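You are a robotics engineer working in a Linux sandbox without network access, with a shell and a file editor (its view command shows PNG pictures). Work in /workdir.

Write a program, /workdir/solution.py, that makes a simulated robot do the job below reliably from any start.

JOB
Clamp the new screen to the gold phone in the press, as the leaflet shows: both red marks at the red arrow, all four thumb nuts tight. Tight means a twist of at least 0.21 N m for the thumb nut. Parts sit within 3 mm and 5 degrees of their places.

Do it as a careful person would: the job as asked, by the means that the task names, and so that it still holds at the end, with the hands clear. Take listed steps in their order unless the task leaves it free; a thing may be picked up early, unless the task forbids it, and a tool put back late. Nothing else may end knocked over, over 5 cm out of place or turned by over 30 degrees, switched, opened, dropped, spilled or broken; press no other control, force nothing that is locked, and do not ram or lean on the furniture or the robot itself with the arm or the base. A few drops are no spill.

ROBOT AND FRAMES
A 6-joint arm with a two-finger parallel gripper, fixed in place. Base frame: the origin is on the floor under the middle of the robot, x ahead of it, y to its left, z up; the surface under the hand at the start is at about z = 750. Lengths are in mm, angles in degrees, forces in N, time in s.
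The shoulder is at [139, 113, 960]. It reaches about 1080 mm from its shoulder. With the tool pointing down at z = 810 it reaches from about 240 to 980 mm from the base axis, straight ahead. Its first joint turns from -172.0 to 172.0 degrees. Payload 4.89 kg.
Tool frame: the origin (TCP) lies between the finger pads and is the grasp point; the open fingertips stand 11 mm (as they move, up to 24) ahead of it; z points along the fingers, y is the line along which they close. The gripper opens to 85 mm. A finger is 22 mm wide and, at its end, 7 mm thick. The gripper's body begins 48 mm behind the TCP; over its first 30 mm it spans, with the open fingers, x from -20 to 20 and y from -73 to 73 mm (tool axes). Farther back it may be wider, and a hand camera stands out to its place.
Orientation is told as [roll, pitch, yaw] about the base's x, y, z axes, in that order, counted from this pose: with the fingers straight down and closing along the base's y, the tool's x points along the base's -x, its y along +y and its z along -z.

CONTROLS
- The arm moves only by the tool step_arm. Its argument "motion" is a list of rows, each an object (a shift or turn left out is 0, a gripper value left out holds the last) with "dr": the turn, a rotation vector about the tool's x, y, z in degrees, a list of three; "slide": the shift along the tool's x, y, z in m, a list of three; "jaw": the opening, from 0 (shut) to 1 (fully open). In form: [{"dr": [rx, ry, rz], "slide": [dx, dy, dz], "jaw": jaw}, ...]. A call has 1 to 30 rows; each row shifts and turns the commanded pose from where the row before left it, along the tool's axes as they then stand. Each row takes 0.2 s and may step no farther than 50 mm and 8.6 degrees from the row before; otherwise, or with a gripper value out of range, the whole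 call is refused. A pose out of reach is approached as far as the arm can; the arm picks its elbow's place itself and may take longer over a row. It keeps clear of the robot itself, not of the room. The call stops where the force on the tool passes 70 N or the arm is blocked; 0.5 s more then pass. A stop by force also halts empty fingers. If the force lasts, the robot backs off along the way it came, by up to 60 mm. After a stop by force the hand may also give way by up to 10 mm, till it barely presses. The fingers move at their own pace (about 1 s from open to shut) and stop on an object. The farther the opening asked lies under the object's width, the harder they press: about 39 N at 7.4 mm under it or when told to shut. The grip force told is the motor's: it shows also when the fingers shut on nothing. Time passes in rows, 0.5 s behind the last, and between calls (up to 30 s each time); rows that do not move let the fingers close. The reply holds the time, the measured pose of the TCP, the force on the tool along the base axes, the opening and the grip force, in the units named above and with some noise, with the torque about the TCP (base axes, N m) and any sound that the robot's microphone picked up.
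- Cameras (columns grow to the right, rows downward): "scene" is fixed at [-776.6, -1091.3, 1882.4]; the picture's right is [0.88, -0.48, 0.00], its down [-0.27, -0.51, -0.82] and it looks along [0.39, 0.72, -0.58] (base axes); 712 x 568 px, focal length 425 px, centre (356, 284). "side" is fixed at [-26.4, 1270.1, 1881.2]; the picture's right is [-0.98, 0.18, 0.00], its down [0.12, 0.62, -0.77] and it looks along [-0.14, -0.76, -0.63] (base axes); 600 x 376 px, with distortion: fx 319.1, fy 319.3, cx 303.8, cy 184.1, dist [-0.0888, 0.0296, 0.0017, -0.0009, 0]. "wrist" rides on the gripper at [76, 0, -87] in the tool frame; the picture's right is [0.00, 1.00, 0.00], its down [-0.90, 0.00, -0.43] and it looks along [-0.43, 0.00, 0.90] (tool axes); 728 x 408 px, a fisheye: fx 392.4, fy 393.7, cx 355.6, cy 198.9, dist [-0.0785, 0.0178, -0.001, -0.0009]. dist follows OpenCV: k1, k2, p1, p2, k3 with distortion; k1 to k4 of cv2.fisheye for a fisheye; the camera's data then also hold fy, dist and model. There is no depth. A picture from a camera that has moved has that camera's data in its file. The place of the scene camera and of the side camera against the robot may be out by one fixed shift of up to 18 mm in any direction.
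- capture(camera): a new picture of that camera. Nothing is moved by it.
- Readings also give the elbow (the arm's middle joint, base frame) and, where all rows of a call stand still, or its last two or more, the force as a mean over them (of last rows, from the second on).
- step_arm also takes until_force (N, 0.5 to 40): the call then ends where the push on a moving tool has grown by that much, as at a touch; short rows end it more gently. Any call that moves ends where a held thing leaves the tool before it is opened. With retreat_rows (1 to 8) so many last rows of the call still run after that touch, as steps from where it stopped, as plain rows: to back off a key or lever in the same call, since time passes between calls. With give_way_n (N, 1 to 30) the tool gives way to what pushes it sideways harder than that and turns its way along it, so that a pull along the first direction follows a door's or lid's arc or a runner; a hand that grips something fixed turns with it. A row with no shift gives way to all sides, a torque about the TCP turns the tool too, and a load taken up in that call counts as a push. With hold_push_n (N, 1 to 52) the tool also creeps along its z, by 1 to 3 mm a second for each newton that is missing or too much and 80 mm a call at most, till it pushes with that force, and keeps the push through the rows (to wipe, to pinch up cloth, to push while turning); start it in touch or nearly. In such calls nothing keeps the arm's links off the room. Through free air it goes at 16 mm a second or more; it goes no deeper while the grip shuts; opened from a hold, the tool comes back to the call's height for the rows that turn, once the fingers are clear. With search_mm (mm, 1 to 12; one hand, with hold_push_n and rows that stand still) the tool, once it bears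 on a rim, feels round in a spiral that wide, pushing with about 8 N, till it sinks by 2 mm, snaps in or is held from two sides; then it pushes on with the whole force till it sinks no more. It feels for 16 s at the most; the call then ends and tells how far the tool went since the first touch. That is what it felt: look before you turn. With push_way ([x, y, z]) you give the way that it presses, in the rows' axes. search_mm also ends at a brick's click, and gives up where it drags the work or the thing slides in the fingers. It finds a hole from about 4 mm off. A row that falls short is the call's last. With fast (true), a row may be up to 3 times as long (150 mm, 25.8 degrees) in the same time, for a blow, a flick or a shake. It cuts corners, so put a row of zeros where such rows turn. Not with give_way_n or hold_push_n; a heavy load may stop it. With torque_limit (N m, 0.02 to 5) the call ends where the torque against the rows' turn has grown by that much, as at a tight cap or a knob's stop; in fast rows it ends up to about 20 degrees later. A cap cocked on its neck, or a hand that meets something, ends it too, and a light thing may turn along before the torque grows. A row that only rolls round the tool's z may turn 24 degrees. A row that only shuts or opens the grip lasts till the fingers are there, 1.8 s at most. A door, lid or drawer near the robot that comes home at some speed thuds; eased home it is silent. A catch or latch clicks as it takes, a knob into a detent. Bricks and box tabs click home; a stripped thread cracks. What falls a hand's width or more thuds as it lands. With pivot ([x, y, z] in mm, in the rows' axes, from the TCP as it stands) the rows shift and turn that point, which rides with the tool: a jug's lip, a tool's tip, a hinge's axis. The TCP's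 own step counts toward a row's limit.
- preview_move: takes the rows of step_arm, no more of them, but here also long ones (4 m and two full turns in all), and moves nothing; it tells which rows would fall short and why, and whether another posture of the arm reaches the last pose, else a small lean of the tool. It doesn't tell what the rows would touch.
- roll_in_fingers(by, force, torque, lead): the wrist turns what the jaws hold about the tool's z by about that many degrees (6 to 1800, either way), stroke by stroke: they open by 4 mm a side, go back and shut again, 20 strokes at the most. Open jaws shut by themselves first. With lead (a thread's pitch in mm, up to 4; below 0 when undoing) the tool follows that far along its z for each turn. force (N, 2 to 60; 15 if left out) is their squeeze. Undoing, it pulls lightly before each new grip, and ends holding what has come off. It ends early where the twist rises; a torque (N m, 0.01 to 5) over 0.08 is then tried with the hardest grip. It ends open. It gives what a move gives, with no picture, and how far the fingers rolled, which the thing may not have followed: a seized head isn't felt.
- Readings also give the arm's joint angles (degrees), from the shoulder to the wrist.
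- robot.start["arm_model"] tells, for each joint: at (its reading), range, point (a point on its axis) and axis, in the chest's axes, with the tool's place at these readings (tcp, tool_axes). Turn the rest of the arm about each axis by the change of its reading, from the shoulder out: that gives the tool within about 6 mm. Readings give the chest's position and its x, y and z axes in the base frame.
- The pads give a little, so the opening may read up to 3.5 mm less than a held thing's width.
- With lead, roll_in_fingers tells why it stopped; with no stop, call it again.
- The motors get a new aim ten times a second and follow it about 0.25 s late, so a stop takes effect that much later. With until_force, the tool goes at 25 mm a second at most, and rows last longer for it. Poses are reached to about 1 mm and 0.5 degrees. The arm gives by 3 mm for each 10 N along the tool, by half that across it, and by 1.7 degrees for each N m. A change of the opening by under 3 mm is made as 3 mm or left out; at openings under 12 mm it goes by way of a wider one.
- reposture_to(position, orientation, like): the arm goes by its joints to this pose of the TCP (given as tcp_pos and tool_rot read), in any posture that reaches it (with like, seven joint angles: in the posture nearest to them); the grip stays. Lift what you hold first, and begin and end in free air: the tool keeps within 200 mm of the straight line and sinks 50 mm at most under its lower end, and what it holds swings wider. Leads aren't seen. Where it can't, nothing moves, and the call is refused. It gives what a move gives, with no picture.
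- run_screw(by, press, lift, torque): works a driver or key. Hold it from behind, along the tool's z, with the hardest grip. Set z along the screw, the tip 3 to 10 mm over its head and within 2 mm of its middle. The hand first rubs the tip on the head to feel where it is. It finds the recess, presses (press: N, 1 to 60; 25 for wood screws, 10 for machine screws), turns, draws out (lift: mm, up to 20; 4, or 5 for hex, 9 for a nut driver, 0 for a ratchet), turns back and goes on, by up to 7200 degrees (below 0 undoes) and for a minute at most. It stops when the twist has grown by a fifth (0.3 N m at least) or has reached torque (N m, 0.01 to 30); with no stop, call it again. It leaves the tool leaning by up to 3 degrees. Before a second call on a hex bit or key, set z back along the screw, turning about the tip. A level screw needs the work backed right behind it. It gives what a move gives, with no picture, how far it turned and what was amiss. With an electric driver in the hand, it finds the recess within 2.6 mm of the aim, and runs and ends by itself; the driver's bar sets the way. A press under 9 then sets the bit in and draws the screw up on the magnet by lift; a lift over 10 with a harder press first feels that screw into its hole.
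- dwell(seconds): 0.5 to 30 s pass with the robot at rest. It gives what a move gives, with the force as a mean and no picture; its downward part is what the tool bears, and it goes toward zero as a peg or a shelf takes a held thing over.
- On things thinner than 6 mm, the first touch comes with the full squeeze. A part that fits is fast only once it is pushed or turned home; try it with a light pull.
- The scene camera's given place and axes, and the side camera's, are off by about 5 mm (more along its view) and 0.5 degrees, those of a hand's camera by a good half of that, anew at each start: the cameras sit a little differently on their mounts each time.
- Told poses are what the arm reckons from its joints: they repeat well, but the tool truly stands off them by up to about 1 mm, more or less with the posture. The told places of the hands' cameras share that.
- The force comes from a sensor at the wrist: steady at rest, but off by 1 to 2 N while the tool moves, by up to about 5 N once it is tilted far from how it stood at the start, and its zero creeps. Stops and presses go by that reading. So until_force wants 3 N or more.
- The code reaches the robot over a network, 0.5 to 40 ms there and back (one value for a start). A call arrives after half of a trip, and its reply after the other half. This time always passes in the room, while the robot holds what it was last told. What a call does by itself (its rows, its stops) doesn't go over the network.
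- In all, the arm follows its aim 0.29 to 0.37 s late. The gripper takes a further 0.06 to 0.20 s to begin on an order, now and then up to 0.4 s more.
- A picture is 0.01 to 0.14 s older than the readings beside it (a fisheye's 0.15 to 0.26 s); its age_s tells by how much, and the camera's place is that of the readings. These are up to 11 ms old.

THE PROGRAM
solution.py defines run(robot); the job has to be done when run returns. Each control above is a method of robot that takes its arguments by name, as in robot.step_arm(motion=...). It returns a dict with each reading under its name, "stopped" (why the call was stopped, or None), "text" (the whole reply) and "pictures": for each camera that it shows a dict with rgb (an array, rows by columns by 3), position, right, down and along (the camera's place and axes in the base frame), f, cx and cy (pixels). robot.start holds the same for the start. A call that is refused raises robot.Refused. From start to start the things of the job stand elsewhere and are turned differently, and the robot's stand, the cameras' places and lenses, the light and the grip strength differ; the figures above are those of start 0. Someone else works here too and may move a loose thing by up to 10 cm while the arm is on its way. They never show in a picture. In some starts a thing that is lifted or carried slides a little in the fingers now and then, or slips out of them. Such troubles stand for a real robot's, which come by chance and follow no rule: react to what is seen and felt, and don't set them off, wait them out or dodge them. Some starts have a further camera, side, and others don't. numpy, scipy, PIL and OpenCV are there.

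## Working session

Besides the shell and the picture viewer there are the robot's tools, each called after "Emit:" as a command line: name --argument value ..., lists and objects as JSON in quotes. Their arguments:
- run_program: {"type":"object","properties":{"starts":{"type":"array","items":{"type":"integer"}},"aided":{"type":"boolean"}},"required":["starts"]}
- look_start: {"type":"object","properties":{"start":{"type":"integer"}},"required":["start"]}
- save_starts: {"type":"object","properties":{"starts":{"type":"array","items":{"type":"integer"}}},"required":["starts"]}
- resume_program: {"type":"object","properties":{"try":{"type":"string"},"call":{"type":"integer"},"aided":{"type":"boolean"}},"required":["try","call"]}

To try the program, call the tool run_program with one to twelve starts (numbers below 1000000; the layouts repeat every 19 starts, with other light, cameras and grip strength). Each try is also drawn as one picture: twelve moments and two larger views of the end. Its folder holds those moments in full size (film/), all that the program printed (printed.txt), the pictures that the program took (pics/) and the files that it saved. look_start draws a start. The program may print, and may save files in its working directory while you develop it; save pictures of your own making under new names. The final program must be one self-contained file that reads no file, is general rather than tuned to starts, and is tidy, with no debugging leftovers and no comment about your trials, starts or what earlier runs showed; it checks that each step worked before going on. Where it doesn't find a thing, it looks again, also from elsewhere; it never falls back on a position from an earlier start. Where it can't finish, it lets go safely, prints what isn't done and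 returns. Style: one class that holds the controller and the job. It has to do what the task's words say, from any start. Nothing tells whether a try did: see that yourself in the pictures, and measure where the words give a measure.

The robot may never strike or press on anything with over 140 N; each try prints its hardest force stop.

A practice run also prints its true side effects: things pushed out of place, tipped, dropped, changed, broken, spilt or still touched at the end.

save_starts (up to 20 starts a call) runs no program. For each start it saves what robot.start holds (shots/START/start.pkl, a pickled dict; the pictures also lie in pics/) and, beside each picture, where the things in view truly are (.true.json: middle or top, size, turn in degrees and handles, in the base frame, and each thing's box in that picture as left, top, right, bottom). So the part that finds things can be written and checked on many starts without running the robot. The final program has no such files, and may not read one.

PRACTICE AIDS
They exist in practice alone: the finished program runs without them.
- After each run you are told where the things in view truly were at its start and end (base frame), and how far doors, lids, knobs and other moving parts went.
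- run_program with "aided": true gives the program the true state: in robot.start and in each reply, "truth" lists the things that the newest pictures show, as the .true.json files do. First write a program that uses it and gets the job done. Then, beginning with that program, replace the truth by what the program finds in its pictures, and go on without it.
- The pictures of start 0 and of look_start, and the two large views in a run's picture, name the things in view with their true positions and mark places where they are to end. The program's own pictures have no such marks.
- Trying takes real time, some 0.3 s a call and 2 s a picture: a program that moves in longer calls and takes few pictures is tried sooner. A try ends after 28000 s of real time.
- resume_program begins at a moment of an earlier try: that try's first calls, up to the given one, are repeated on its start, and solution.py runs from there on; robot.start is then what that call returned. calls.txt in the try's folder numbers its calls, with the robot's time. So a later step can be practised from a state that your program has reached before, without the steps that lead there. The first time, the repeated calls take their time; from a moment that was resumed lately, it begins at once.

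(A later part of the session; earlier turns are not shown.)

```bash
cd /workdir && cat src/b_job.py | sed -n 1,520p
```

```text
def too_dull(part, pose, view):
    """Whether a flat part's telling colour is missing at a pose."""
    spot = transform(pose, [(part.spot[0], 0, part.spot[1])])
    return sample(view.log, project(view, spot[None]))[0, 0] @ part.tone < part.vivid


def track(part, expected, views):
    """The pose of a part within a few mm of where it is expected, or None; height and lean take two views."""
    stereo = len(views) > 1
    pose, score = climb(part, expected, views, 3, (0, 1, 2, 5) if stereo else (0, 1, 5))
    fit = refine(part, pose, views, (3, 3, 3, 1, 1, 2) if stereo else (3, 3, 0.4, 0.2, 0.2, 2))
    found = fit.support > 0.5 and fit.seen > 0.3 and score > 0.35 * fit.seen
    return fit.pose if found and not too_dull(part, fit.pose, views[-1]) else None


def candidates(part, guess, view, level, radius):
    """Level poses of a resting part within a radius of a guess, the likeliest first."""
    found = [climb(part, guess, [view], 3, (0, 1, 5) if part.period else (0, 1))]
    for rest in part.rests if radius else ():
        found += detect(part, view, level + rest, guess[:3, 3], radius + part.spot[0])
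    found.sort(key=lambda item: -item[1] if part.period else apart(item[0], guess) // 12 - item[1])
    return [pose for pose, score in found if score > 0.4][:5]


def leaning_candidates(part, guess, view, level, radius):
    """Yield poses of a flat part that leans on something within a radius of a guess, the likeliest first."""
    leans = [(way * angle, 0, 0) for angle in (25, 45) for way in (-1, 1)] + [(0, 20, 0), (0, -20, 0)]
    found = [climb(part, pose, [view], 6, range(6)) for lean in leans
             for pose, _ in detect(part, view, level + 28, guess[:3, 3], radius + part.spot[0], lean)[:2]]
    yield from [pose for pose, score in sorted(found, key=lambda item: -item[1]) if score > 0.4][:4]


def measure_flat(part, pose, views):
    """The fit of a flat part near a pose, level unless it clearly leans; None if it isn't there."""
    lying = refine(part, pose, views, (4, 4, 4 if len(views) > 1 else 0.8, 0.4, 0.4, 3))
    for free in ((0, 1, 2, 5), range(6), range(6)):
        pose, score = climb(part, pose, views, 3, free)
    leaning = refine(part, pose, views, (4, 4, 4, 2, 2, 3))
    fit = leaning if leaning.support > lying.support + 0.15 * (tilt(leaning.pose) < 5) else lying
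    return fit if fit.support > 0.6 and score > 0.5 and not too_dull(part, fit.pose, views[-1]) else None


def locate_flat(part, guess, view, level, radius):
    """The pose of a flat part within a radius of a guess; None if it isn't there."""
    search = (part, guess, view, level, radius)
    fits = (measure_flat(part, pose, [view]) for pose in chain(candidates(*search), leaning_candidates(*search)))
    return next((fit.pose for fit in fits if fit), None)


def range_flat(part, pose, views, level):
    """The pose of a flat part from two views, where the first alone has left its height in doubt; or None."""
    sight = (pose - views[0].pose)[:3, 3]
    starts = [pose] + [moved(pose, sight * (level + rest - pose[2, 3]) / sight[2]) for rest in part.rests]
    fits = [fit for fit in (measure_flat(part, climb(part, start, views, 3, (0, 1, 2, 5))[0], views)
                            for start in starts) if fit]
    return max(fits, key=lambda fit: fit.support).pose if fits else None


def collar_up(pose, view):
    """Whether a nut shows its brass collar on top, as it does when it lies upside down."""
    rings = [[radius * heading(angle) + NUT.size[2] * UP for angle in range(0, 360, 15)] for radius in (6.2, 11.5)]
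    inner, outer = np.nan_to_num(sample(view.log, project(view, transform(pose, rings))) @ ORANGE).mean(1)
    return inner > outer + 0.2


def locate_ring(part, guess, views, level, radius):
    """The pose of an upright ring within a radius of a guess, from one or two views; None if it isn't there."""
    stereo = len(views) > 1
    for pose in candidates(part, guess, views[-1], level, radius):
        pose, score = max((climb(part, start, views, 3, (0, 1, 2, 3, 4) if stereo else (0, 1, 3, 4))
                           for start in (flat(pose[:3, 3]), pose)), key=lambda item: item[1])
        fit = refine(part, pose, views, (4, 4, 4 * stereo, 15, 15, 0))
        if fit.support > 0.6 and score > 0.5 and tilt(fit.pose) < 40:
            return None if part is NUT and collar_up(fit.pose, views[-1]) else fit.pose
    return None


def locate_fallen(part, guess, views, level):
    """The shape and pose of a ring that lies on its edge or upside down near a guess; None if there is none."""
    found = [(shape, *climb(shape, pose @ flat((0, 0, 0), turn), views, 3, (0, 1, 2, 5)))
             for shape, rest in product(part.fallen, part.rests)
             for pose, _ in detect(shape, views[-1], level + rest, guess[:3, 3], 60)[:3]
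             for turn in range(0, shape.period or 90, 90)]
    for shape, pose, score in sorted(found, key=lambda item: -item[2])[:3]:
        fit = refine(shape, pose, views, (3, 3, 3, 3, 3, 8 * bool(shape.period)))
        if fit.support > 0.6 and score > 0.75:
            return shape, fit.pose
    return None


def calibrate(views, level):
    """The camera's mounting error and the pose of the press, from views of it from many sides."""
    seen = []
    for view in views:
        for pose, score in detect(PRESS, view, level)[:1]:
            fit = refine(PRESS, pose, [view], (8, 8, 8, 1.5, 1.5, 3))
            if score > 0.4 and fit.support > 0.6:
                seen.append((view, fit.pose))
    if len(seen) < 4:
        return None

    def residuals(x):
        mount, press = frame(x[:3], x[3:6]), flat(x[6:9], x[9])
        errors = [between(press, view.told @ mount @ between(view.pose, pose)) for view, pose in seen]
        return np.concatenate([x[:3] / 4, x[3:6] / 0.6,
                               *[np.r_[e[:3, 3] / 0.5, turn_of(e) / (0.5, 0.5, 0.2)] for e in errors]])

    last = seen[-1][1]
    x = least_squares(residuals, np.r_[np.zeros(6), last[:3, 3], bearing(last[:, 0])], loss='soft_l1').x
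    fit = refine(PRESS, flat(x[6:9], x[9]), [view for view, _ in seen], (3, 3, 3, 0, 0, 1), frame(x[:3], x[3:6]))
    return fit if fit.support > 0.6 else None


def depth_points(view, neighbours):
    """Points in space for those pixels of a view that match both of its neighbours at one depth."""
    def mean(image):
        return cv2.blur(image, (7, 7))

    def grey(source, pixels):
        image = np.nan_to_num(sample(source.log, pixels).mean(-1))
        return image, mean(image), np.sqrt(np.maximum(mean(image * image) - mean(image) ** 2, 1e-6))

    def likeness(other, points):
        image, average, spread = grey(other, project(other, points))
        return (mean(own * image) - own_average * average) / (own_spread * spread)

    rows, columns = view.log.shape[:2]
    pixels = np.stack(np.meshgrid(np.arange(0, columns, 2.0), np.arange(0, rows, 2.0)), -1)
    lines, (own, own_average, own_spread) = rays(view, pixels), grey(view, pixels)
    depths = 1 / np.linspace(1 / 1100, 1 / 190, 70)
    scores = np.array([np.min([likeness(other, view.pose[:3, 3] + depth * lines) for other in neighbours], 0)
                       for depth in depths])
    best = scores.argmax(0)
    rival = np.where(abs(np.arange(len(depths))[:, None, None] - best) > 3, scores, -1).max(0)
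    sure = (scores.max(0) > np.maximum(0.8, rival + 0.15)) & (own_spread > 0.03) & (mean(np.float32(own == 0)) == 0)
    return (view.pose[:3, 3] + depths[best][..., None] * lines)[sure]


def tall_things(views, level):
    """Points on whatever stands tall on the bench, from a row of views."""
    clouds = [depth_points(view, (left, right)) for left, view, right in zip(views, views[1:], views[2:])]
    clouds = [points[points[:, 2] > level + 35] for points in clouds]
    cloud = np.vstack(clouds)
    counts = np.array([cKDTree(points).query_ball_point(cloud, 10, return_length=True) for points in clouds])
    return 6 * np.unique((cloud[((counts >= 3).sum(0) >= 2) & (counts.sum(0) >= 20)] / 6).round(), axis=0)


def clutter(part, pose, view, tools):
    """For each tool pose, how many edges the view shows where the fingers come down beside a part."""
    view = variant(view, rgb=view.rgb.copy(), log=view.log.copy())
    hide(view, pose, box(part, 2))
    slope = np.hypot(*np.gradient(view.log, axis=(0, 1))).max(-1)
    span = np.linspace(part.width / 2 + 3, part.opening / 2 + 11, 12)
    prints = [(x, side * y, 3) for x in np.linspace(-14, 14, 20) for y in span for side in (-1, 1)]
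    middles = [transform(tool, [(0, 0, fingertip(part.width) + part.tips)])[0] for tool in tools]
    stands = frame(middles, [yaw_and_lean(tool)[0] * UP for tool in tools])
    edges = sample(slope, project(view, transform(stands, prints)))
    return np.nan_to_num(np.clip(10 * edges - 0.3, 0, 1), nan=0.08).mean(1)


def box(part, margin):
    x, y, z = part.size
    return list(product((-x / 2 - margin, x / 2 + margin), (-y / 2 - margin, y / 2 + margin), (0, z)))


# ----------------------------------------------------------------------------------------- the arm

BENCH = 750.0  # roughly; the true level is measured on the press
CRUISE = 108.0  # height of the TCP over the bench at which hand and load clear the studs
SNUG, ENOUGH, TIGHT = 0.12, 0.26, 0.34  # N m; the last two leave a margin over the 0.21 that is asked for
FREE_STROKES = 11  # half turns that leave a nut just clear of its buffer
NUT_FREE = 38.0  # opening at which the fingers turn freely round a nut
DOWN = frame(turn=(0, 180, 0))
CAMERA = np.array([76.36, 0.0, -85.79])
WRIST_BACK, WRIST_ASIDE, WRIST_LINK, ARM_LENGTH, ROLL_LIMIT = 242.0, 134.0, 100.0, 810.0, 173.0
HAND = np.array(  # spheres that fill the hand: x, y, z in the tool frame, and the radius
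    [(0, side * y, z, radius) for side in (-1, 1)
     for y, z, radius in ((24, 10, 12), (28, -10, 15), (36, -30, 20), (48, -58, 24), (45, -80, 24), (22, -65, 24))]
    + [(0, 0, z, 45) for z in range(-100, -270, -30)] + [(76, 0, -92, 28), (50, 0, -105, 28)], float)

PRESS_BULK = cKDTree(  # points on the loaded press: the rims of its base and plate, the handle, the nuts
    [(x, y, z) for x, y in BASE.outline[:46, :2] for z in (10, 39)] + [(x, 0, 55) for x in range(-24, 25, 6)]
    + [(*stud + 11 * heading(angle)[:2], z) for stud in STUDS for angle in range(0, 360, 45) for z in (50, 65)])


def hand(place, yaw, pitch=0.0):
    """Tool pose with the fingers down; a pitch below 0 points them away from the camera's side."""
    return flat(place, yaw) @ frame(turn=(0, pitch, 0)) @ DOWN


def yaw_and_lean(tool):
    axis = np.cross(-UP, tool[:3, 2])
    lean = axis / (length(axis) + 1e-12) * tilt(tool)
    return bearing(-(frame(turn=-lean) @ tool)[:3, 0]), lean


def backed(tool, height):
    """The tool pose drawn back along the fingers till it is at least at this height."""
    return tool @ frame((0, 0, min(0.0, (height - tool[2, 3]) / tool[2, 2])))


def centred(grip, part):
    """A part's pose in the tool frame once the fingers have squared it up between them."""
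    y = np.array([0, np.sign(grip[1, 1]) if part.period else 1, 0])
    z = grip[:3, 2] * (1, 0, 1)
    pose = frame(grip[:3, 3] * (1, 0, 1))
    pose[:3, :3] = np.column_stack([np.cross(y, z) / length(z), y, z / length(z)])
    return pose


def seated(part, pose, place):
    """Whether a part at this pose is in the middle of its place and down on it."""
    return apart(pose, place) < 2.5 and pose[2, 3] < place[2, 3] + part.slack


def rolls(angle, step=24.0):
    count = int(np.ceil(abs(angle) / step))
    return [{'dr': [0, 0, angle / count]}] * count


class ScreenPress:
    """Drives the arm by the wrist camera and builds up the press as the leaflet shows."""

    def __init__(self, robot):
        self.robot = robot
        self.bias = np.zeros(3)  # of the TCP's readings against those of the camera
        self.note(robot.start)
        self.aim = self.tool  # the commanded pose, from which the robot counts its rows
        self.shoulder = np.add(robot.start['chest position'], robot.start['arm_model']['point'][0])
        self.mount, self.level = np.eye(4), BENCH
        self.obstacles = cKDTree(np.zeros((1, 3)))
        self.views, self.homes = [], {}  # pictures of the bench; where the flat parts lay
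        self.press = None
        self.marker = (PRESS, np.eye(4))  # what the press is followed by, and its pose in the press
        self.phone_place = np.eye(4)
        self.studs = np.c_[STUDS, np.full(4, STUD_HEIGHT)]  # their tops, in the press
        self.part = self.grip = None  # what the fingers hold, and its pose in the tool frame
        self.snags = []  # the grasps that have failed on the part being fetched
        self.todo = ['phone', 'screen', 'foam pad', 'pressure plate', 'buffers', 'thumb nuts', 'tightening']

    # --------------------------------------------------------------------------------- controller

    def note(self, reply):
        self.reply, self.gap = reply, reply['finger_gap']
        turn = Rotation.from_euler('xyz', reply['tool_rot'], degrees=True).as_rotvec(degrees=True)
        self.tool = frame(reply['tcp_pos'] - self.bias, turn) @ DOWN

    def swing(self, tool):
        """The first joint's angle for a tool pose, and how far the arm has to stretch for it."""
        wrist = tool[:3, 3] - WRIST_BACK * tool[:3, 2] - self.shoulder
        angle = bearing(wrist) - np.degrees(np.arcsin(min(1.0, WRIST_ASIDE / length(wrist[:2]))))
        link = np.cross(tool[:3, 2], heading(angle + 90))
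        return angle, length(wrist - WRIST_ASIDE * heading(angle + 90) - WRIST_LINK * link / length(link))

    def roll(self, tool):
        """The last joint's angle for a tool pose."""
        return wrap(self.swing(tool)[0] - yaw_and_lean(tool)[0])

    def upright(self, place, roll=0.0):
        """Tool pose straight down with the last joint at this angle."""
        return hand(place, self.swing(hand(place, 0))[0] - roll)

    def path(self, start, goal, step):
        """Poses along a straight line, turning the way round that the last joint allows."""
        (yaw, lean), (_, goal_lean) = yaw_and_lean(start), yaw_and_lean(goal)
        roll = np.clip(self.roll(goal), -ROLL_LIMIT, ROLL_LIMIT)
        turn = self.swing(goal)[0] - self.swing(start)[0] - roll + self.roll(start)
        shift = goal[:3, 3] - start[:3, 3]
        count = int(max(length(shift) / step, (abs(turn) + length(goal_lean - lean)) / 8)) + 1
        share = np.linspace(0, 1, count + 1)[:, None]
        return (frame(start[:3, 3] + share * shift, lean + share * (goal_lean - lean))
                @ frame(turn=(yaw + share * turn) * UP) @ DOWN)

    def step(self, rows, **stops):
        """Run rows and keep track of the commanded pose; False if the tool was stopped or fell short."""
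        self.note(self.robot.step_arm(motion=rows, **stops))
        for row in rows:
            self.aim = self.aim @ frame(np.multiply(row.get('slide', (0, 0, 0)), 1000), row.get('dr', (0, 0, 0)))
        error = between(self.aim, self.tool)
        arrived = not self.reply['stopped'] and length(error[:3, 3]) < 4 and length(turn_of(error)) < 3
        self.aim = self.aim @ frame(error[:3, 3] / 2, turn_of(error) / 2) if arrived else self.tool
        return arrived

    def move(self, goal, step=40, **stops):
        """Go straight to a tool pose; False if the tool didn't get there."""
        poses = self.path(self.aim, goal, step)
        rows = [{'dr': turn_of(row).tolist(), 'slide': (row[:3, 3] / 1000).tolist()}
                for row in between(poses[:-1], poses[1:])]
        return all(self.step(rows[first:first + 30], **stops) for first in range(0, len(rows), 30))

    def feel(self, goal, step=5):
        """Go gently toward a tool pose; False if something was touched on the way."""
        return self.move(goal, step, until_force=4)

    def clearance(self, tools, obstacles=None):
        """The least distance between the hand, at any of these poses, and the obstacles."""
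        return float(((obstacles or self.obstacles).query(transform(tools, HAND[:, :3]))[0] - HAND[:, 3]).min())

    def avoid(self, points):
        self.obstacles = cKDTree(np.vstack([self.obstacles.data, points]))

    def strain(self, tool):
        """How ill it suits the arm to come down on a tool pose beside the press; infinite if it can't."""
        line = tool @ frame([(0, 0, -back) for back in range(0, 140, 20)])
        roll, room = abs(self.roll(tool)), self.clearance(line)
        if roll > ROLL_LIMIT - 4 or room < -5 or max(self.swing(end)[1] for end in line[::6]) > ARM_LENGTH:
            return np.inf
        room = min(room, self.clearance(between(self.press, line), PRESS_BULK))
        return max(0.0, 25 - room) + 3 * max(0.0, 10 - room) + roll / 30 + 3 * max(0.0, roll - 150)

    def travel(self, goal):
        """Go to a tool pose by the lowest way that is clear of the tall things."""
        def room(route):
            return min(20.0, self.clearance(self.path(route[0], route[1], 20)))

        heights, pace = self.level + CRUISE + np.arange(0, 200, 45), 25 if self.part else 40
        for pose in max(([backed(self.aim, height), backed(goal, height), goal] for height in heights), key=room):
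            step = between(self.aim, pose)
            if (length(step[:3, 3]) > 1.5 or length(turn_of(step)) > 1) and not self.move(pose, pace):
                return False
        return True

    def rise(self, height=CRUISE):
        self.travel(backed(self.aim, self.level + height))

    def jaw(self, opening):
        self.note(self.robot.step_arm(motion=[{'jaw': opening / 85}]))

    def settle(self):
        self.note(self.robot.dwell(seconds=0.5))

    def look(self):
        self.settle()
        view = make_view(self.robot.capture(camera='wrist')['pictures']['wrist'], self.mount)
        self.bias = self.bias + 0.2 * (transform(self.tool, [CAMERA])[0] - view.told[:3, 3])
        hide_fingers(view, self.tool, self.gap)
        return view

    def look_from(self, place, yaw, pitch):
        self.travel(hand(place, yaw, pitch) @ frame(-CAMERA))
        return self.look()

    def look_twice(self, tool):
        """Two views of what lies under the camera at a tool pose, the second from that pose."""
        views = []
        for shift in (55, 0):
            self.travel(tool @ frame((shift, 0, 0)))
            views.append(self.look())
        return views

    def look_over(self, angle, radius, pitch):
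        """A view from high over the bench, at a bearing and distance from the arm's axis."""
        place = self.shoulder + radius * heading(angle)
        return self.look_from((*place[:2], self.level + 375), angle, pitch)

    # ------------------------------------------------------------------------------ finding things

    def bearing_of(self, pose):
        return bearing(pose[:3, 3] - self.shoulder)

    def find_press(self):
        """Search the bench for the press, beginning where the scene camera suggests the work is."""
        scene = make_view(self.robot.start['pictures']['scene'], np.eye(4))
        hints = detect(PLATE, scene, self.level, self.shoulder, 950)
        first = self.bearing_of(hints[0][0] if hints else self.tool)
        for (radius, pitch), offset in product(((400, 0), (560, -12), (380, 15)), (0, 35, -35, 70, -70, 105, -105)):
            if abs(first + offset) < 130:
                for pose, score in detect(PRESS, self.look_over(first + offset, radius, pitch), self.level)[:1]:
                    if score > 0.5:
                        return pose
        raise RuntimeError('the press was not found')

    def survey(self):
        """Picture the work place, set the camera right on the press and map what stands tall."""
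        for _ in range(3):
            self.rise(295)
            self.jaw(0)
            press = self.find_press()
            ahead = self.bearing_of(press)
            near = [self.look_over(ahead + offset, 370, 6) for offset in (-35, 0, 35)]
            far = [self.look_over(ahead + offset, 560, -12) for offset in range(32, -33, -8)]
            self.jaw(85)
            around = []
            for yaw, pitch in ((0, 0), (-85, 0), (-40, 25), (40, -15), (85, 0)):
                sight = hand((0, 0, 0), ahead + yaw, pitch - 25.5)[:3, 2]
                around.append(self.look_from(press[:3, 3] + 15 * UP - 225 * sight, ahead + yaw, pitch))
            fit = calibrate(near + far[::4] + around, self.level)
            if fit:
                self.mount, self.press, self.level = fit.mount, fit.pose, fit.pose[2, 3]
                self.views = [variant(view, pose=view.told @ self.mount) for view in near + far]
                self.avoid(tall_things(self.views[3:], self.level))
                return
        raise RuntimeError('the press could not be measured')

    def in_press(self, pose):
        return (abs(between(self.press, pose)[:2, 3]) < np.array(BASE.size[:2]) / 2).all()

    def may_lie(self, pose):
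        """Whether a ring seen at this pose can be a loose one, on the bench or on the plate."""
        height = pose[2, 3] - self.level
        if not self.in_press(pose):
            return -4 < height < 22 and apart(pose, self.press) < 700
        return 33 < height < 47 and min(apart(pose, frame(self.stud_top(stud))) for stud in range(4)) > 9

    def behind_tall_things(self, pose, view):
        """Whether the line of sight to a pose runs into something tall, such as the leaflet with its pictures."""
        line = np.linspace(pose[:3, 3], view.pose[:3, 3], 60)
        return (self.obstacles.query_ball_point(line[line[:, 2] > self.level + 75], 20, return_length=True) > 5).any()

    def sightings(self, part):
        """Where the views at hand suggest that the part lies, each place with its view, the likeliest first."""
        for view, stud in product(self.views, () if part.period else STUDS):
            hide(view, self.press @ frame((*stud, BUFFER.seat)), box(variant(NUT, size=(18, 18, 30)), 0))
        found = [(pose, score, view, shape is part)
                 for view, shape, rest in product(self.views, (part, *part.fallen), part.rests)
                 for pose, score in detect(shape, view, self.level + rest)
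                 if score > 0.5 and (part.period or self.may_lie(pose)) and not self.behind_tall_things(pose, view)]
        ranked, kept = [], []
        for pose, score, view, upright in found:
            twice = any(source is not view and apart(pose, twin) < 7 for twin, _, source, _ in found)
            if part.period or (score > 0.65 if twice else score > 0.7 and upright):
                ranked.append((pose, view, score + 0.2 * twice + 0.4 * upright))
        for pose, view, _ in sorted(ranked, key=lambda item: -item[2]):
            if all(apart(pose, other) > part.size[1] for other, _ in kept):
                kept.append((pose, view))
        return kept

    def search(self, part):
        """Yield places to try for a part, taking new pictures from ever more places as they run out."""
        yield from self.sightings(part)
        ahead = self.bearing_of(self.press)
        for stations in 2 * [list(product(((370, 6), (560, -12)), (-36, -12, 12, 36))),
                             list(product(((330, 20), (450, 0), (580, -12)), (60, 40, 20, 0, -20, -40, -60)))]:
            self.rise(295)
            self.jaw(0)
            self.views = [self.look_over(ahead + offset, *station) for station, offset in stations]
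            yield from self.sightings(part)

    def forget(self, part, pose):
        for view in self.views:
            hide(view, pose, box(part, 0))

    def follow_press(self, view, slack=2.5):
        """Take over the press's pose from a view if it is off by more than slack; False if it isn't seen."""
        marker, place = self.marker
        expected = self.press @ place
        pose = track(marker, expected, [view])
        if pose is None:
            pose = locate_flat(variant(marker, rests=(place[2, 3],)), expected, view, self.level, 150)
        if pose is not None:
            turn = wrap(bearing(pose[:, 0]) - bearing(expected[:, 0]), marker.period)
            if max(apart(pose, expected), 1.5 * abs(turn)) > slack:
                press = flat(pose[:3, 3], bearing(expected[:, 0]) + turn) @ np.linalg.inv(place)
                self.press = flat((*press[:2, 3], self.level), bearing(press[:, 0]))
        return pose is not None

    def find_press_again(self):
        """Look at the press from higher up, from one side after the other."""
        for turn, height in ((0, 250), (-60, 250), (60, 250), (0, 350)):
            yaw = self.bearing_of(self.press) + turn
            view = self.look_from(self.press[:3, 3] + height * UP - 40 * heading(yaw), yaw, 0)
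            if self.part:
                self.check_grip(view)
            if self.follow_press(view):
                return
        raise RuntimeError('the press is no longer seen')

    def place_of(self, part):
        """Where a flat part belongs."""
        return self.press @ (self.phone_place if part is SCREEN else np.eye(4)) @ frame((0, 0, part.seat))

    def stud_top(self, stud):
        return transform(self.press, self.studs)[stud]

    def place_on(self, part, stud):
        """Where a buffer or a nut is let go on a stud."""
        return flat((*self.stud_top(stud)[:2], self.level + part.seat), yaw_and_lean(self.aim)[0])

    def over_stud(self, stud):
        """Tool pose that has the camera nearly over a stud and the rest of the plate in view."""
        top = self.stud_top(stud)
        roll = self.roll(hand(top, bearing(self.press[:3, 3] - top)))
        return self.upright((*top[:2], self.level + CRUISE + 6), np.clip(roll, -150, 150)) @ frame((-55, 0, 0))

    # --------------------------------------------------------------------------- handling one part

    def failures(self, tool):
        """How often a grasp much like this one has failed."""
        return sum(apart(tool, snag) < 8 and abs(tool[:3, 1] @ snag[:3, 1]) > 0.9
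                   and abs(abs(tool[2, 1]) - abs(snag[2, 1])) < 0.06 for snag in self.snags)

    def flat_grasp(self, part, pose, view):
        """Tool pose across a flat part, near its middle and as square as can be, that lets the wrist set it down."""
        lean, half = np.degrees(np.arcsin(pose[2, 1])), part.size[2] / 2
        shifts, shares = (range(-45, 46, 9), (0, 0.5, 1)) if self.snags and part is not PLATE else ((0,), (0,))
        tools, costs = [], []
        for shift, share, turn in product(shifts, shares, (0, 180)):
            slant = min(max(share * abs(lean), abs(lean) - 28), 22)
            depth = half - part.tips + part.width / 2 * np.sin(np.radians(slant))
            tool = pose @ frame((shift, 0, half), (-np.sign(lean) * slant, 0, 0)) @ hand((0, 0, -depth), turn)
            tips = transform(tool, list(product((-11, 11), (-part.opening / 2, part.opening / 2), (0,))))
            tool = tool @ frame((0, 0, min(0.0, tips[:, 2].min() - self.level - 0.5) - fingertip(part.width)))
            laying = abs(self.roll(self.place_of(part) @ between(pose, tool))) if part.period == 360 else 0
            tools.append(tool)
            costs.append(max(abs(self.roll(tool)), laying) + 2000 * (laying > ROLL_LIMIT - 2) + 4 * abs(shift)
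                         + slant + 3 * min(self.strain(tool), 100) + 120 * self.failures(tool) ** 2)
        return tools[np.argmin(costs + 600 * clutter(part, pose, view, tools))]

    def ring_grasp(self, part, pose, view):
        """Tool pose on a ring that is in reach, clear of its neighbours and as square as can be."""
        floor = max(self.level, transform(pose, box(part, -2))[:, 2].min() - 1)
        tools, costs = [], []
        for spin, pitch in product(range(0, 360, 10), (0, -15, -25, -35, 15, 25, 35, 60, 75, 90, 145)):
            deeper = 4 * (pitch > 35)
            tool = pose @ hand((0, 0, part.tips + deeper / 3), spin, pitch) @ frame((0, 0, deeper))
            lowest = tool[2, 3] - 11 * abs(tool[2, 0]) - floor
            tool = moved(tool, max(0.0, 2 - lowest) * UP) @ frame((0, 0, -fingertip(part.width)))
            if abs(tool[2, 1]) < 0.1 and tool[2, 2] < 0 and tilt(tool) < 38:
```

```bash
cd /workdir && cat src/b_job.py | sed -n 520,971p
```

```text
            if abs(tool[2, 1]) < 0.1 and tool[2, 2] < 0 and tilt(tool) < 38:
                tools.append(tool)
                costs.append(self.strain(tool) + (12 + abs(pitch) / 5) * bool(pitch) + 40 * self.failures(tool))
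        if not np.isfinite(costs).any():
            return None
        return tools[np.argmin(costs + 60 * clutter(part, pose, view, tools))]

    def look_beside(self, grasp):
        self.travel(max((grasp @ frame((0, side, -105)) for side in (-65, 65)),
                        key=lambda tool: min(40, self.clearance(tool)) - self.swing(tool)[1] / 100))
        return self.look()

    def approach_flat(self, part, pose, view):
        """Measure a flat part from beside its grasp and from over it, till both agree: pose, view and grasp."""
        for _ in range(5):
            planned, view = pose, self.look_beside(self.flat_grasp(part, pose, view))
            pose = locate_flat(part, planned, view, self.level, 150)
            if pose is None:
                break
            if apart(pose, planned) > 25:
                continue
            grasp = self.flat_grasp(part, pose, view)
            self.travel(grasp @ frame((0, 0, -85)))
            found = range_flat(part, pose, [view, self.look()], self.level)
            if found is not None:
                pose = found if tilt(found) > 3 else flat(found[:3, 3], bearing(found[:, 0]))
                grasp = self.flat_grasp(part, pose, view)
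                if length(turn_of(between(grasp, self.tool))) < 15:
                    return pose, view, grasp
        return None

    def approach_ring(self, part, pose, view):
        """Measure a ring from beside its grasp and from over it, till both agree: pose, view and grasp."""
        for _ in range(5):
            planned, grasp = pose, self.ring_grasp(part, pose, view)
            if grasp is None:
                break
            view = self.look_beside(grasp)
            found = locate_ring(part, planned, [view], self.level, 150)
            if found is None:
                break
            pose = flat(found[:3, 3])
            if apart(pose, planned) > 15:
                continue
            self.travel(moved(grasp, (pose - planned)[:3, 3] * (1, 1, 0)) @ frame((0, 0, -70)))
            found = locate_ring(part, found, [view, self.look()], self.level, 0)
            if found is not None:
                if not self.may_lie(found):
                    break
                pose = found if tilt(found) > 9 else flat(found[:3, 3])
                if tilt(between(planned, found)) < 9.5:
                    return pose, view, moved(grasp, (pose - planned)[:3, 3])
        return None

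    def approach_fallen(self, part, pose):
        """Measure a ring that lies on its edge or upside down and get ready to grasp it: pose, view and grasp."""
        for _ in range(4 if part.fallen else 0):
            guess, top = pose, (*pose[:2, 3], self.level + CRUISE + 6)
            over = min((hand(top, yaw) @ frame((-55, 0, 0)) for yaw in range(0, 360, 20)), key=self.strain)
            if self.strain(over) == np.inf:
                break
            views = self.look_twice(over)
            shape, pose = locate_fallen(part, guess, views, self.level) or (None, None)
            if shape is None or not self.may_lie(pose):
                break
            if apart(pose, guess) < 15:
                for skew, turn in product((0, 12, -12), range(0, 360, shape.period or 360)):
                    ring = flat(pose[:3, 3], bearing(pose[:, 0]) + skew + turn) @ shape.ring
                    grasp = self.ring_grasp(part, ring, views[-1])
                    if grasp is not None and not (shape.period and len(self.snags) == 2):
                        self.travel(grasp @ frame((0, 0, -70)))
                        return ring, views[-1], grasp
                if not shape.period or not self.take_by_faces(part, shape, pose):
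                    break
                self.snags, (pose, _) = [], self.put_aside()
                self.jaw(part.opening)
        return None

    def take_by_faces(self, part, shape, pose):
        """Take up a ring that stands on its edge in a tight spot by its two faces; False if that fails."""
        width, _, height = shape.size
        grasp = min((pose @ hand((0, 0, height / 2), turn, pitch) @ frame((0, 0, 5 - fingertip(width)))
                     for turn, pitch in product((90, -90), (0, -15, 15, -30, 30))), key=self.strain)
        if self.strain(grasp) == np.inf:
            return False
        self.jaw(width + 12)
        self.travel(grasp @ frame((0, 0, -70)))
        return self.take(variant(part, width=width, squeeze=width - 5), pose, grasp)

    def holding(self):
        return self.gap < self.part.width + 2.5 and self.reply['grasp_force'] > 1

    def check_grip(self, view):
        """Measure how the part sits in the fingers and blank it out of the view; False if it isn't seen there."""
        part, known = self.part, self.tool @ self.grip
        shape = variant(part, outline=part.outline * np.r_[1, self.gap / part.width if part.soft else 1, np.ones(7)])
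        pose, _ = climb(shape, known, [view], 3, (0, 2, 4) if part.period else (0,))
        fit = refine(shape, pose, [view], (4, 0.5, 3, 0.3, 4, 0.5) if part.period else (3, 0.3, 0.5, 0, 1, 0))
        before, after = contrast(shape, np.array([known, fit.pose]), [view], 1.0)
        if fit.support > 0.85 or (fit.support > 0.4 and after > before + 0.08):
            self.grip = between(self.tool, fit.pose)
        hide(view, self.tool @ self.grip, box(part, 1))
        return self.holding() and max(before, after) > 0.1

    def reach_round(self, part, grasp):
        """Bring the open fingers down round a part, after a failure more narrowly; False if they are blocked."""
        if self.snags:
            self.jaw(part.width + 7)
            grasp = grasp @ frame((0, 0, 2 * (part is SCREEN)))  # so thin a part needs the tips on the bench
        self.move(grasp @ frame((0, 0, -55)))
        if not self.feel(grasp):
            if between(self.tool, grasp)[2, 3] > 4:
                return False
            if part is not SCREEN:
                self.move(self.aim @ frame((0, 0, fingertip(self.gap) - fingertip(part.width) - 1.5)))
        return True

    def take(self, part, pose, grasp):
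        """Close the fingers on a part and lift it; False if that fails."""
        if self.reach_round(part, grasp):
            self.jaw(part.squeeze)
            self.settle()
            self.part, self.grip = part, centred(between(self.tool, pose), part)
            if self.holding():
                self.move(self.aim @ frame((0, 0, -12)), 6)
                self.rise()
                self.check_grip(self.look())
            if self.holding():
                return True
            self.let_go()
        self.snags.append(grasp)
        self.rise()
        return False

    def fetch(self, part, hints):
        """Find a part, at the hinted places first, and take it up; returns how it lay."""
        approach = self.approach_flat if part.period else self.approach_ring
        for guess, view in islice(chain(hints, self.search(part)), 14):
            pose, self.snags = guess, []
            for _ in range(7):
                self.jaw(part.opening)
                found = approach(part, pose, view) or self.approach_fallen(part, pose)
                if found is None:
                    break
                pose, view, grasp = found
                if part.period and not self.in_press(pose):
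                    self.homes.setdefault(part.name, pose)
                if self.take(part, pose, grasp):
                    self.forget(part, pose)
                    self.snags = []
                    return pose
            self.forget(part, guess)
        raise RuntimeError(f'no {part.name} could be found and taken up')

    def let_go(self):
        self.jaw(self.part.width + 11)
        self.part = self.grip = None
        self.rise(CRUISE + 12)

    def tool_for(self, place):
        """The tool pose that brings the held part to a place, by its easiest turn."""
        turns = np.arange(0, 360, self.part.period or 360)
        return min((place @ flat((0, 0, 0), turn) @ np.linalg.inv(self.grip) for turn in turns),
                   key=lambda tool: abs(self.roll(tool)))

    def height_over(self, place):
        return (self.tool @ self.grip)[2, 3] - place[2, 3]

    def line_up(self, place):
        """Bring the held part right over a place; False if it is no longer in the fingers."""
        above = moved(place, (self.part.hover + self.level - place[2, 3]) * UP)
        self.travel(self.tool_for(above))
        for _ in range(3):
            if not self.check_grip(self.look()):
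                return False
            if apart(self.tool_for(above), self.tool) < 1.5:
                break
            self.move(self.tool_for(above))
        return True

    def lower(self, goal, place, play):
        """Push the held part gently toward a tool pose; True if it then stands within play of its place."""
        self.move(goal, 3, until_force=self.part.push)
        if self.part.period and self.height_over(place) > play:
            self.check_grip(self.look())
        return self.height_over(place) < play

    def nest(self, place):
        """Lower the held part between the corner guides. If caught, shift it from its raised end, else aside."""
        for aside in (0.8, -1.6, 0):
            goal = self.tool_for(moved(place, -self.part.beyond * UP))
            self.move(moved(goal, (self.tool[2, 3] - goal[2, 3]) * UP))
            if self.lower(goal, place, self.part.play):
                return True
            if not self.holding():
                break
            pose = self.tool @ self.grip
            place = place @ frame((-np.sign(pose[2, 0]), 0, 0) if tilt(pose) > 0.6 else (0, aside, 0))
            self.move(moved(self.aim, 4 * UP))
        return False

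    def slip_on(self, place):
        """Lower the held part over the studs, feeling round for the holes; False if it sticks or tips in the grip."""
        goal, play = self.tool_for(moved(place, -self.part.beyond * UP)), self.part.play
        for _ in range(3):
            if self.lower(goal, place, play) or not self.holding():
                break
            self.step([{'slide': [0, 0, 0]}] * 3, hold_push_n=4, search_mm=4)
            if 'it sank' in (self.reply['stopped'] or ''):
                play = max(play, 4)
            self.aim, goal = self.tool, moved(self.tool, min(0.0, -self.part.beyond - self.height_over(place)) * UP)
        return -3.5 < self.height_over(place) < play

    def set_down(self, place):
        """Lower the held part into its place in the press; False if it is caught on the way."""
        return self.line_up(place) and (self.nest if self.part.hover < STUD_HEIGHT else self.slip_on)(place)

    def put_aside(self):
        """Set the held part down where it lay, a ring as upright as can be where the plate lay; place and view."""
        place = self.homes.get(self.part.name, self.homes.get(PLATE.name))
        if self.part.period:
            tool = self.tool_for(place)
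        else:
            pitch = min(48.0, wrap(np.degrees(np.arctan2(self.grip[0, 2], -self.grip[2, 2])) - 60) + 60)
            tool = min((hand(place[:3, 3] + 8 * UP, yaw, pitch) @ frame((0, 0, -fingertip(self.gap)))
                        for yaw in range(0, 360, 15)), key=self.strain)
        self.travel(moved(tool, 30 * UP))
        if not self.holding():
            place = frame((*self.tool[:2, 3], self.level))
        for _ in range(3):
            if self.holding() and self.tool[2, 3] > tool[2, 3] + 6:
                self.feel(moved(tool, -6 * UP))
        self.let_go()
        return flat(place[:3, 3], bearing(place[:, 0])), self.look()

    # ------------------------------------------------------------------------------------- the job

    def lay(self):
        """Carry the held flat part to the press; True once it is down in its place, or lost."""
        part, side = self.part, 0
        for _ in range(3):
            over = backed(self.tool_for(self.place_of(part)), self.level + CRUISE + 10)
            aside = 65 + 0.8 * part.size[1]
            self.travel(sorted((over @ frame((0, y, 0)) for y in (-aside, aside)),
                               key=lambda tool: abs(length(tool[:2, 3] - self.shoulder[:2]) - 450))[side])
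            view = self.look()
            if not self.check_grip(view):
                break
            if not self.follow_press(view):
                side = 1 - side
            elif self.set_down(self.place_of(part)) or not self.holding():
                return True
        return not self.holding()

    def fit_flat(self, part):
        """Put a flat part into the press; returns its pose in the press."""
        hints = []
        for _ in range(5):
            leaning = tilt(self.fetch(part, hints)) > 3 and part is not PLATE
            if leaning or abs(self.grip[0, 3]) > 30 or not self.lay():
                hints = [self.put_aside()]
                self.find_press_again()
                continue
            self.let_go()
            views = self.look_twice(self.aim)
            if part is not PLATE:
                self.marker = (BASE, np.eye(4))
                self.follow_press(views[-1], 0)
            place = self.place_of(part)
            pose = track(part, place, views)
            if pose is not None and seated(part, pose, place) and length(turn_of(between(place, pose))) < 3.5:
                pose = between(self.press, pose)
                return flat((*pose[:2, 3], part.seat), bearing(pose[:, 0]))
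            hints = [(place, views[-1])]
        raise RuntimeError(f'the {part.name} is not in its place')

    def find_stud(self, stud):
        """Look at a stud from above and bring its place up to date."""
        for _ in range(3):
            self.travel(self.over_stud(stud))
            view = self.look()
            self.check_grip(view)
            if not self.follow_press(view):
                self.find_press_again()
            elif apart(self.over_stud(stud), self.tool) < 10:
                expected = frame(self.stud_top(stud))
                for shape in STUD_TOPS:
                    fit = refine(shape, expected, [view], (2, 2, 0, 0, 0, 0))
                    if fit.support > 0.65 and contrast(shape, fit.pose[None], [view], 0.6)[0] > 0.45:
                        self.studs[stud, :2] = between(self.press, fit.pose)[:2, 3]
                        break
                return

    def thread(self, stud):
        """Carry the held ring to a stud; True once it is down on it, or lost."""
        self.find_stud(stud)
        return not self.holding() or self.set_down(self.place_on(self.part, stud)) or not self.holding()

    def ring_on(self, part, stud):
        """The pose of the buffer or nut on a stud, seen from two sides; None if there is none."""
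        for _ in range(3):
            over = self.over_stud(stud)
            views = self.look_twice(over)
            if not self.follow_press(views[-1]):
                self.find_press_again()
            if apart(over, self.over_stud(stud)) < 15:
                break
        wall = variant(part, outline=part.outline[:-10])
        poses = frame(self.place_on(part, stud)[:3, 3] + np.arange(-14, 24, 2)[:, None] * UP)
        pose, score = climb(wall, poses[contrast(wall, poses, views, 2).argmax()], views, 2, (0, 1, 2))
        fit = refine(wall, pose, views, (2, 2, 2, 0, 0, 0))
        return fit.pose if score > 0.5 and fit.support > 0.5 else None

    def check_ring(self, part, stud):
        """The pose of the ring on a stud; None if there is none, or if it is perched there and is taken up again."""
        pose = self.ring_on(part, stud)
        place = self.place_on(part, stud)
        if pose is None or seated(part, pose, place) or pose[2, 3] < place[2, 3] - 2:
            return pose
        self.jaw(part.opening)
        grasp = self.upright(pose[:3, 3] + (part.tips + fingertip(part.width)) * UP)
        self.travel(backed(grasp, self.level + CRUISE + 25))
        self.take(part, pose, grasp)
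        return None

    def fit_ring(self, part, stud):
        """Put a buffer or a nut on a stud; returns its pose there."""
        hints = []
        for _ in range(8):
            if not self.part:
                self.fetch(part, hints)
            if tilt(self.grip) > 6 or abs(self.grip[0, 3]) > 4 or not self.thread(stud):
                hints = [self.put_aside()]
                continue
            self.let_go()
            hints, pose = [], self.check_ring(part, stud)
            if pose is not None:
                return pose
        raise RuntimeError(f'{part.name} {stud + 1} is not on its stud')

    def nut_on(self, stud):
        pose = self.ring_on(NUT, stud)
        if pose is None:
            raise RuntimeError(f'thumb nut {stud + 1} is no longer seen on its stud')
        return pose

    def nut_grasp(self, nut):
        return self.upright(nut[:3, 3] + (NUT.tips - 1 + fingertip(NUT.width)) * UP, -90)

    def straddle(self, nut):
        """Lower the open fingers round a nut on its stud; False if they meet something."""
        self.jaw(NUT_FREE)
        self.travel(backed(self.nut_grasp(nut), self.level + CRUISE + 6))
        return self.feel(self.nut_grasp(nut))

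    def spin(self, nut, strokes):
        """Give a loose nut so many half turns, unless it comes to bear or leaves the fingers."""
        for stroke in range(strokes if self.straddle(nut) else 0):
            if stroke:
                self.step(rolls(-180))
                self.move(self.nut_grasp(moved(nut, -stroke * PITCH / 2 * UP)))
            self.jaw(NUT.squeeze)
            free = self.step(rolls(180), torque_limit=SNUG) and self.gap > NUT.squeeze + 2
            self.jaw(NUT_FREE)
            if not free:
                break
        self.rise(CRUISE + 6)

    def fit_nut(self, stud):
        """Put a nut on a stud and spin it down till it stands just clear of its buffer."""
        nut = None
        for _ in range(7):
            if nut is None:
                nut, strokes = self.fit_ring(NUT, stud), FREE_STROKES
            self.spin(nut, strokes)
            nut = self.check_ring(NUT, stud)
            if nut is not None:
                strokes = round(FREE_STROKES + 2 * (nut[2, 3] - self.level - NUT.seat) / PITCH)
                if strokes < 5:
                    return
                strokes = min(strokes, FREE_STROKES) - 2
        raise RuntimeError(f'thumb nut {stud + 1} does not run down its stud')

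    def ease(self, stud, torque, most, opening):
        """Turn a nut by small steps till it bears a twist; the highest twist, and how far it gave on the way."""
        twist = peak = gave = turned = 0
        if self.straddle(self.nut_on(stud)):
            self.settle()
            zero = self.reply['ft_torque'][2]
            self.jaw(opening)
            while peak < torque and turned < most and not (peak > ENOUGH and twist < peak - 0.08):
                angle = 2.5 if twist > SNUG else 5
                turned += angle
                if peak < ENOUGH:
                    gave = (gave + angle) * (twist > SNUG)
                if not self.step(rolls(angle)):
                    break
                twist = self.reply['ft_torque'][2] - zero
                peak = max(peak, twist)
            self.jaw(NUT_FREE)
        self.rise(CRUISE + 6)
        return peak, gave

    def tighten(self):
        """Draw the nuts down evenly and crosswise, round by round, till none of them gives any more."""
        loose = range(4)
        for _ in range(14):
            loose = [stud for stud in loose if self.ease(stud, SNUG, 90, NUT.squeeze)[0] < SNUG]
        for again, opening in enumerate((21, 21, 20, 0, 0, 0)):
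            results = [self.ease(stud, TIGHT, 180, opening) for stud in range(4)]
            if again and all(peak > ENOUGH and gave < 12 for peak, gave in results):
                return
        raise RuntimeError('the thumb nuts are not all tight')

    def build(self):
        """Work through the leaflet, ticking off each step."""
        self.survey()
        self.phone_place = moved(self.fit_flat(PHONE), -PHONE.seat * UP)
        self.todo.remove('phone')
        self.fit_flat(SCREEN)
        self.todo.remove('screen')
        self.marker = (PAD, self.fit_flat(PAD))
        self.todo.remove('foam pad')
        self.marker = (PLATE_RIM, self.fit_flat(PLATE))
        self.todo.remove('pressure plate')
        for stud in range(4):
            self.fit_ring(BUFFER, stud)
        self.todo.remove('buffers')
        for stud in range(4):
            self.fit_nut(stud)
        self.todo.remove('thumb nuts')
        self.tighten()
        self.todo.remove('tightening')

    def withdraw(self):
        """Set down whatever is still held and take the open hand well clear."""
        if self.part and self.holding():
            self.put_aside()
        self.jaw(max(self.gap, NUT_FREE))
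        self.rise(200)

    def run(self):
        for task in (self.build, self.withdraw):
            try:
                task()
            except (RuntimeError, ValueError, self.robot.Refused) as trouble:
                print(f'Stopped: {trouble}.')
        print(f'Not done: {", ".join(self.todo)}.' if self.todo else 'The screen is clamped to the phone.')


def run(robot):
    ScreenPress(robot).run()
```

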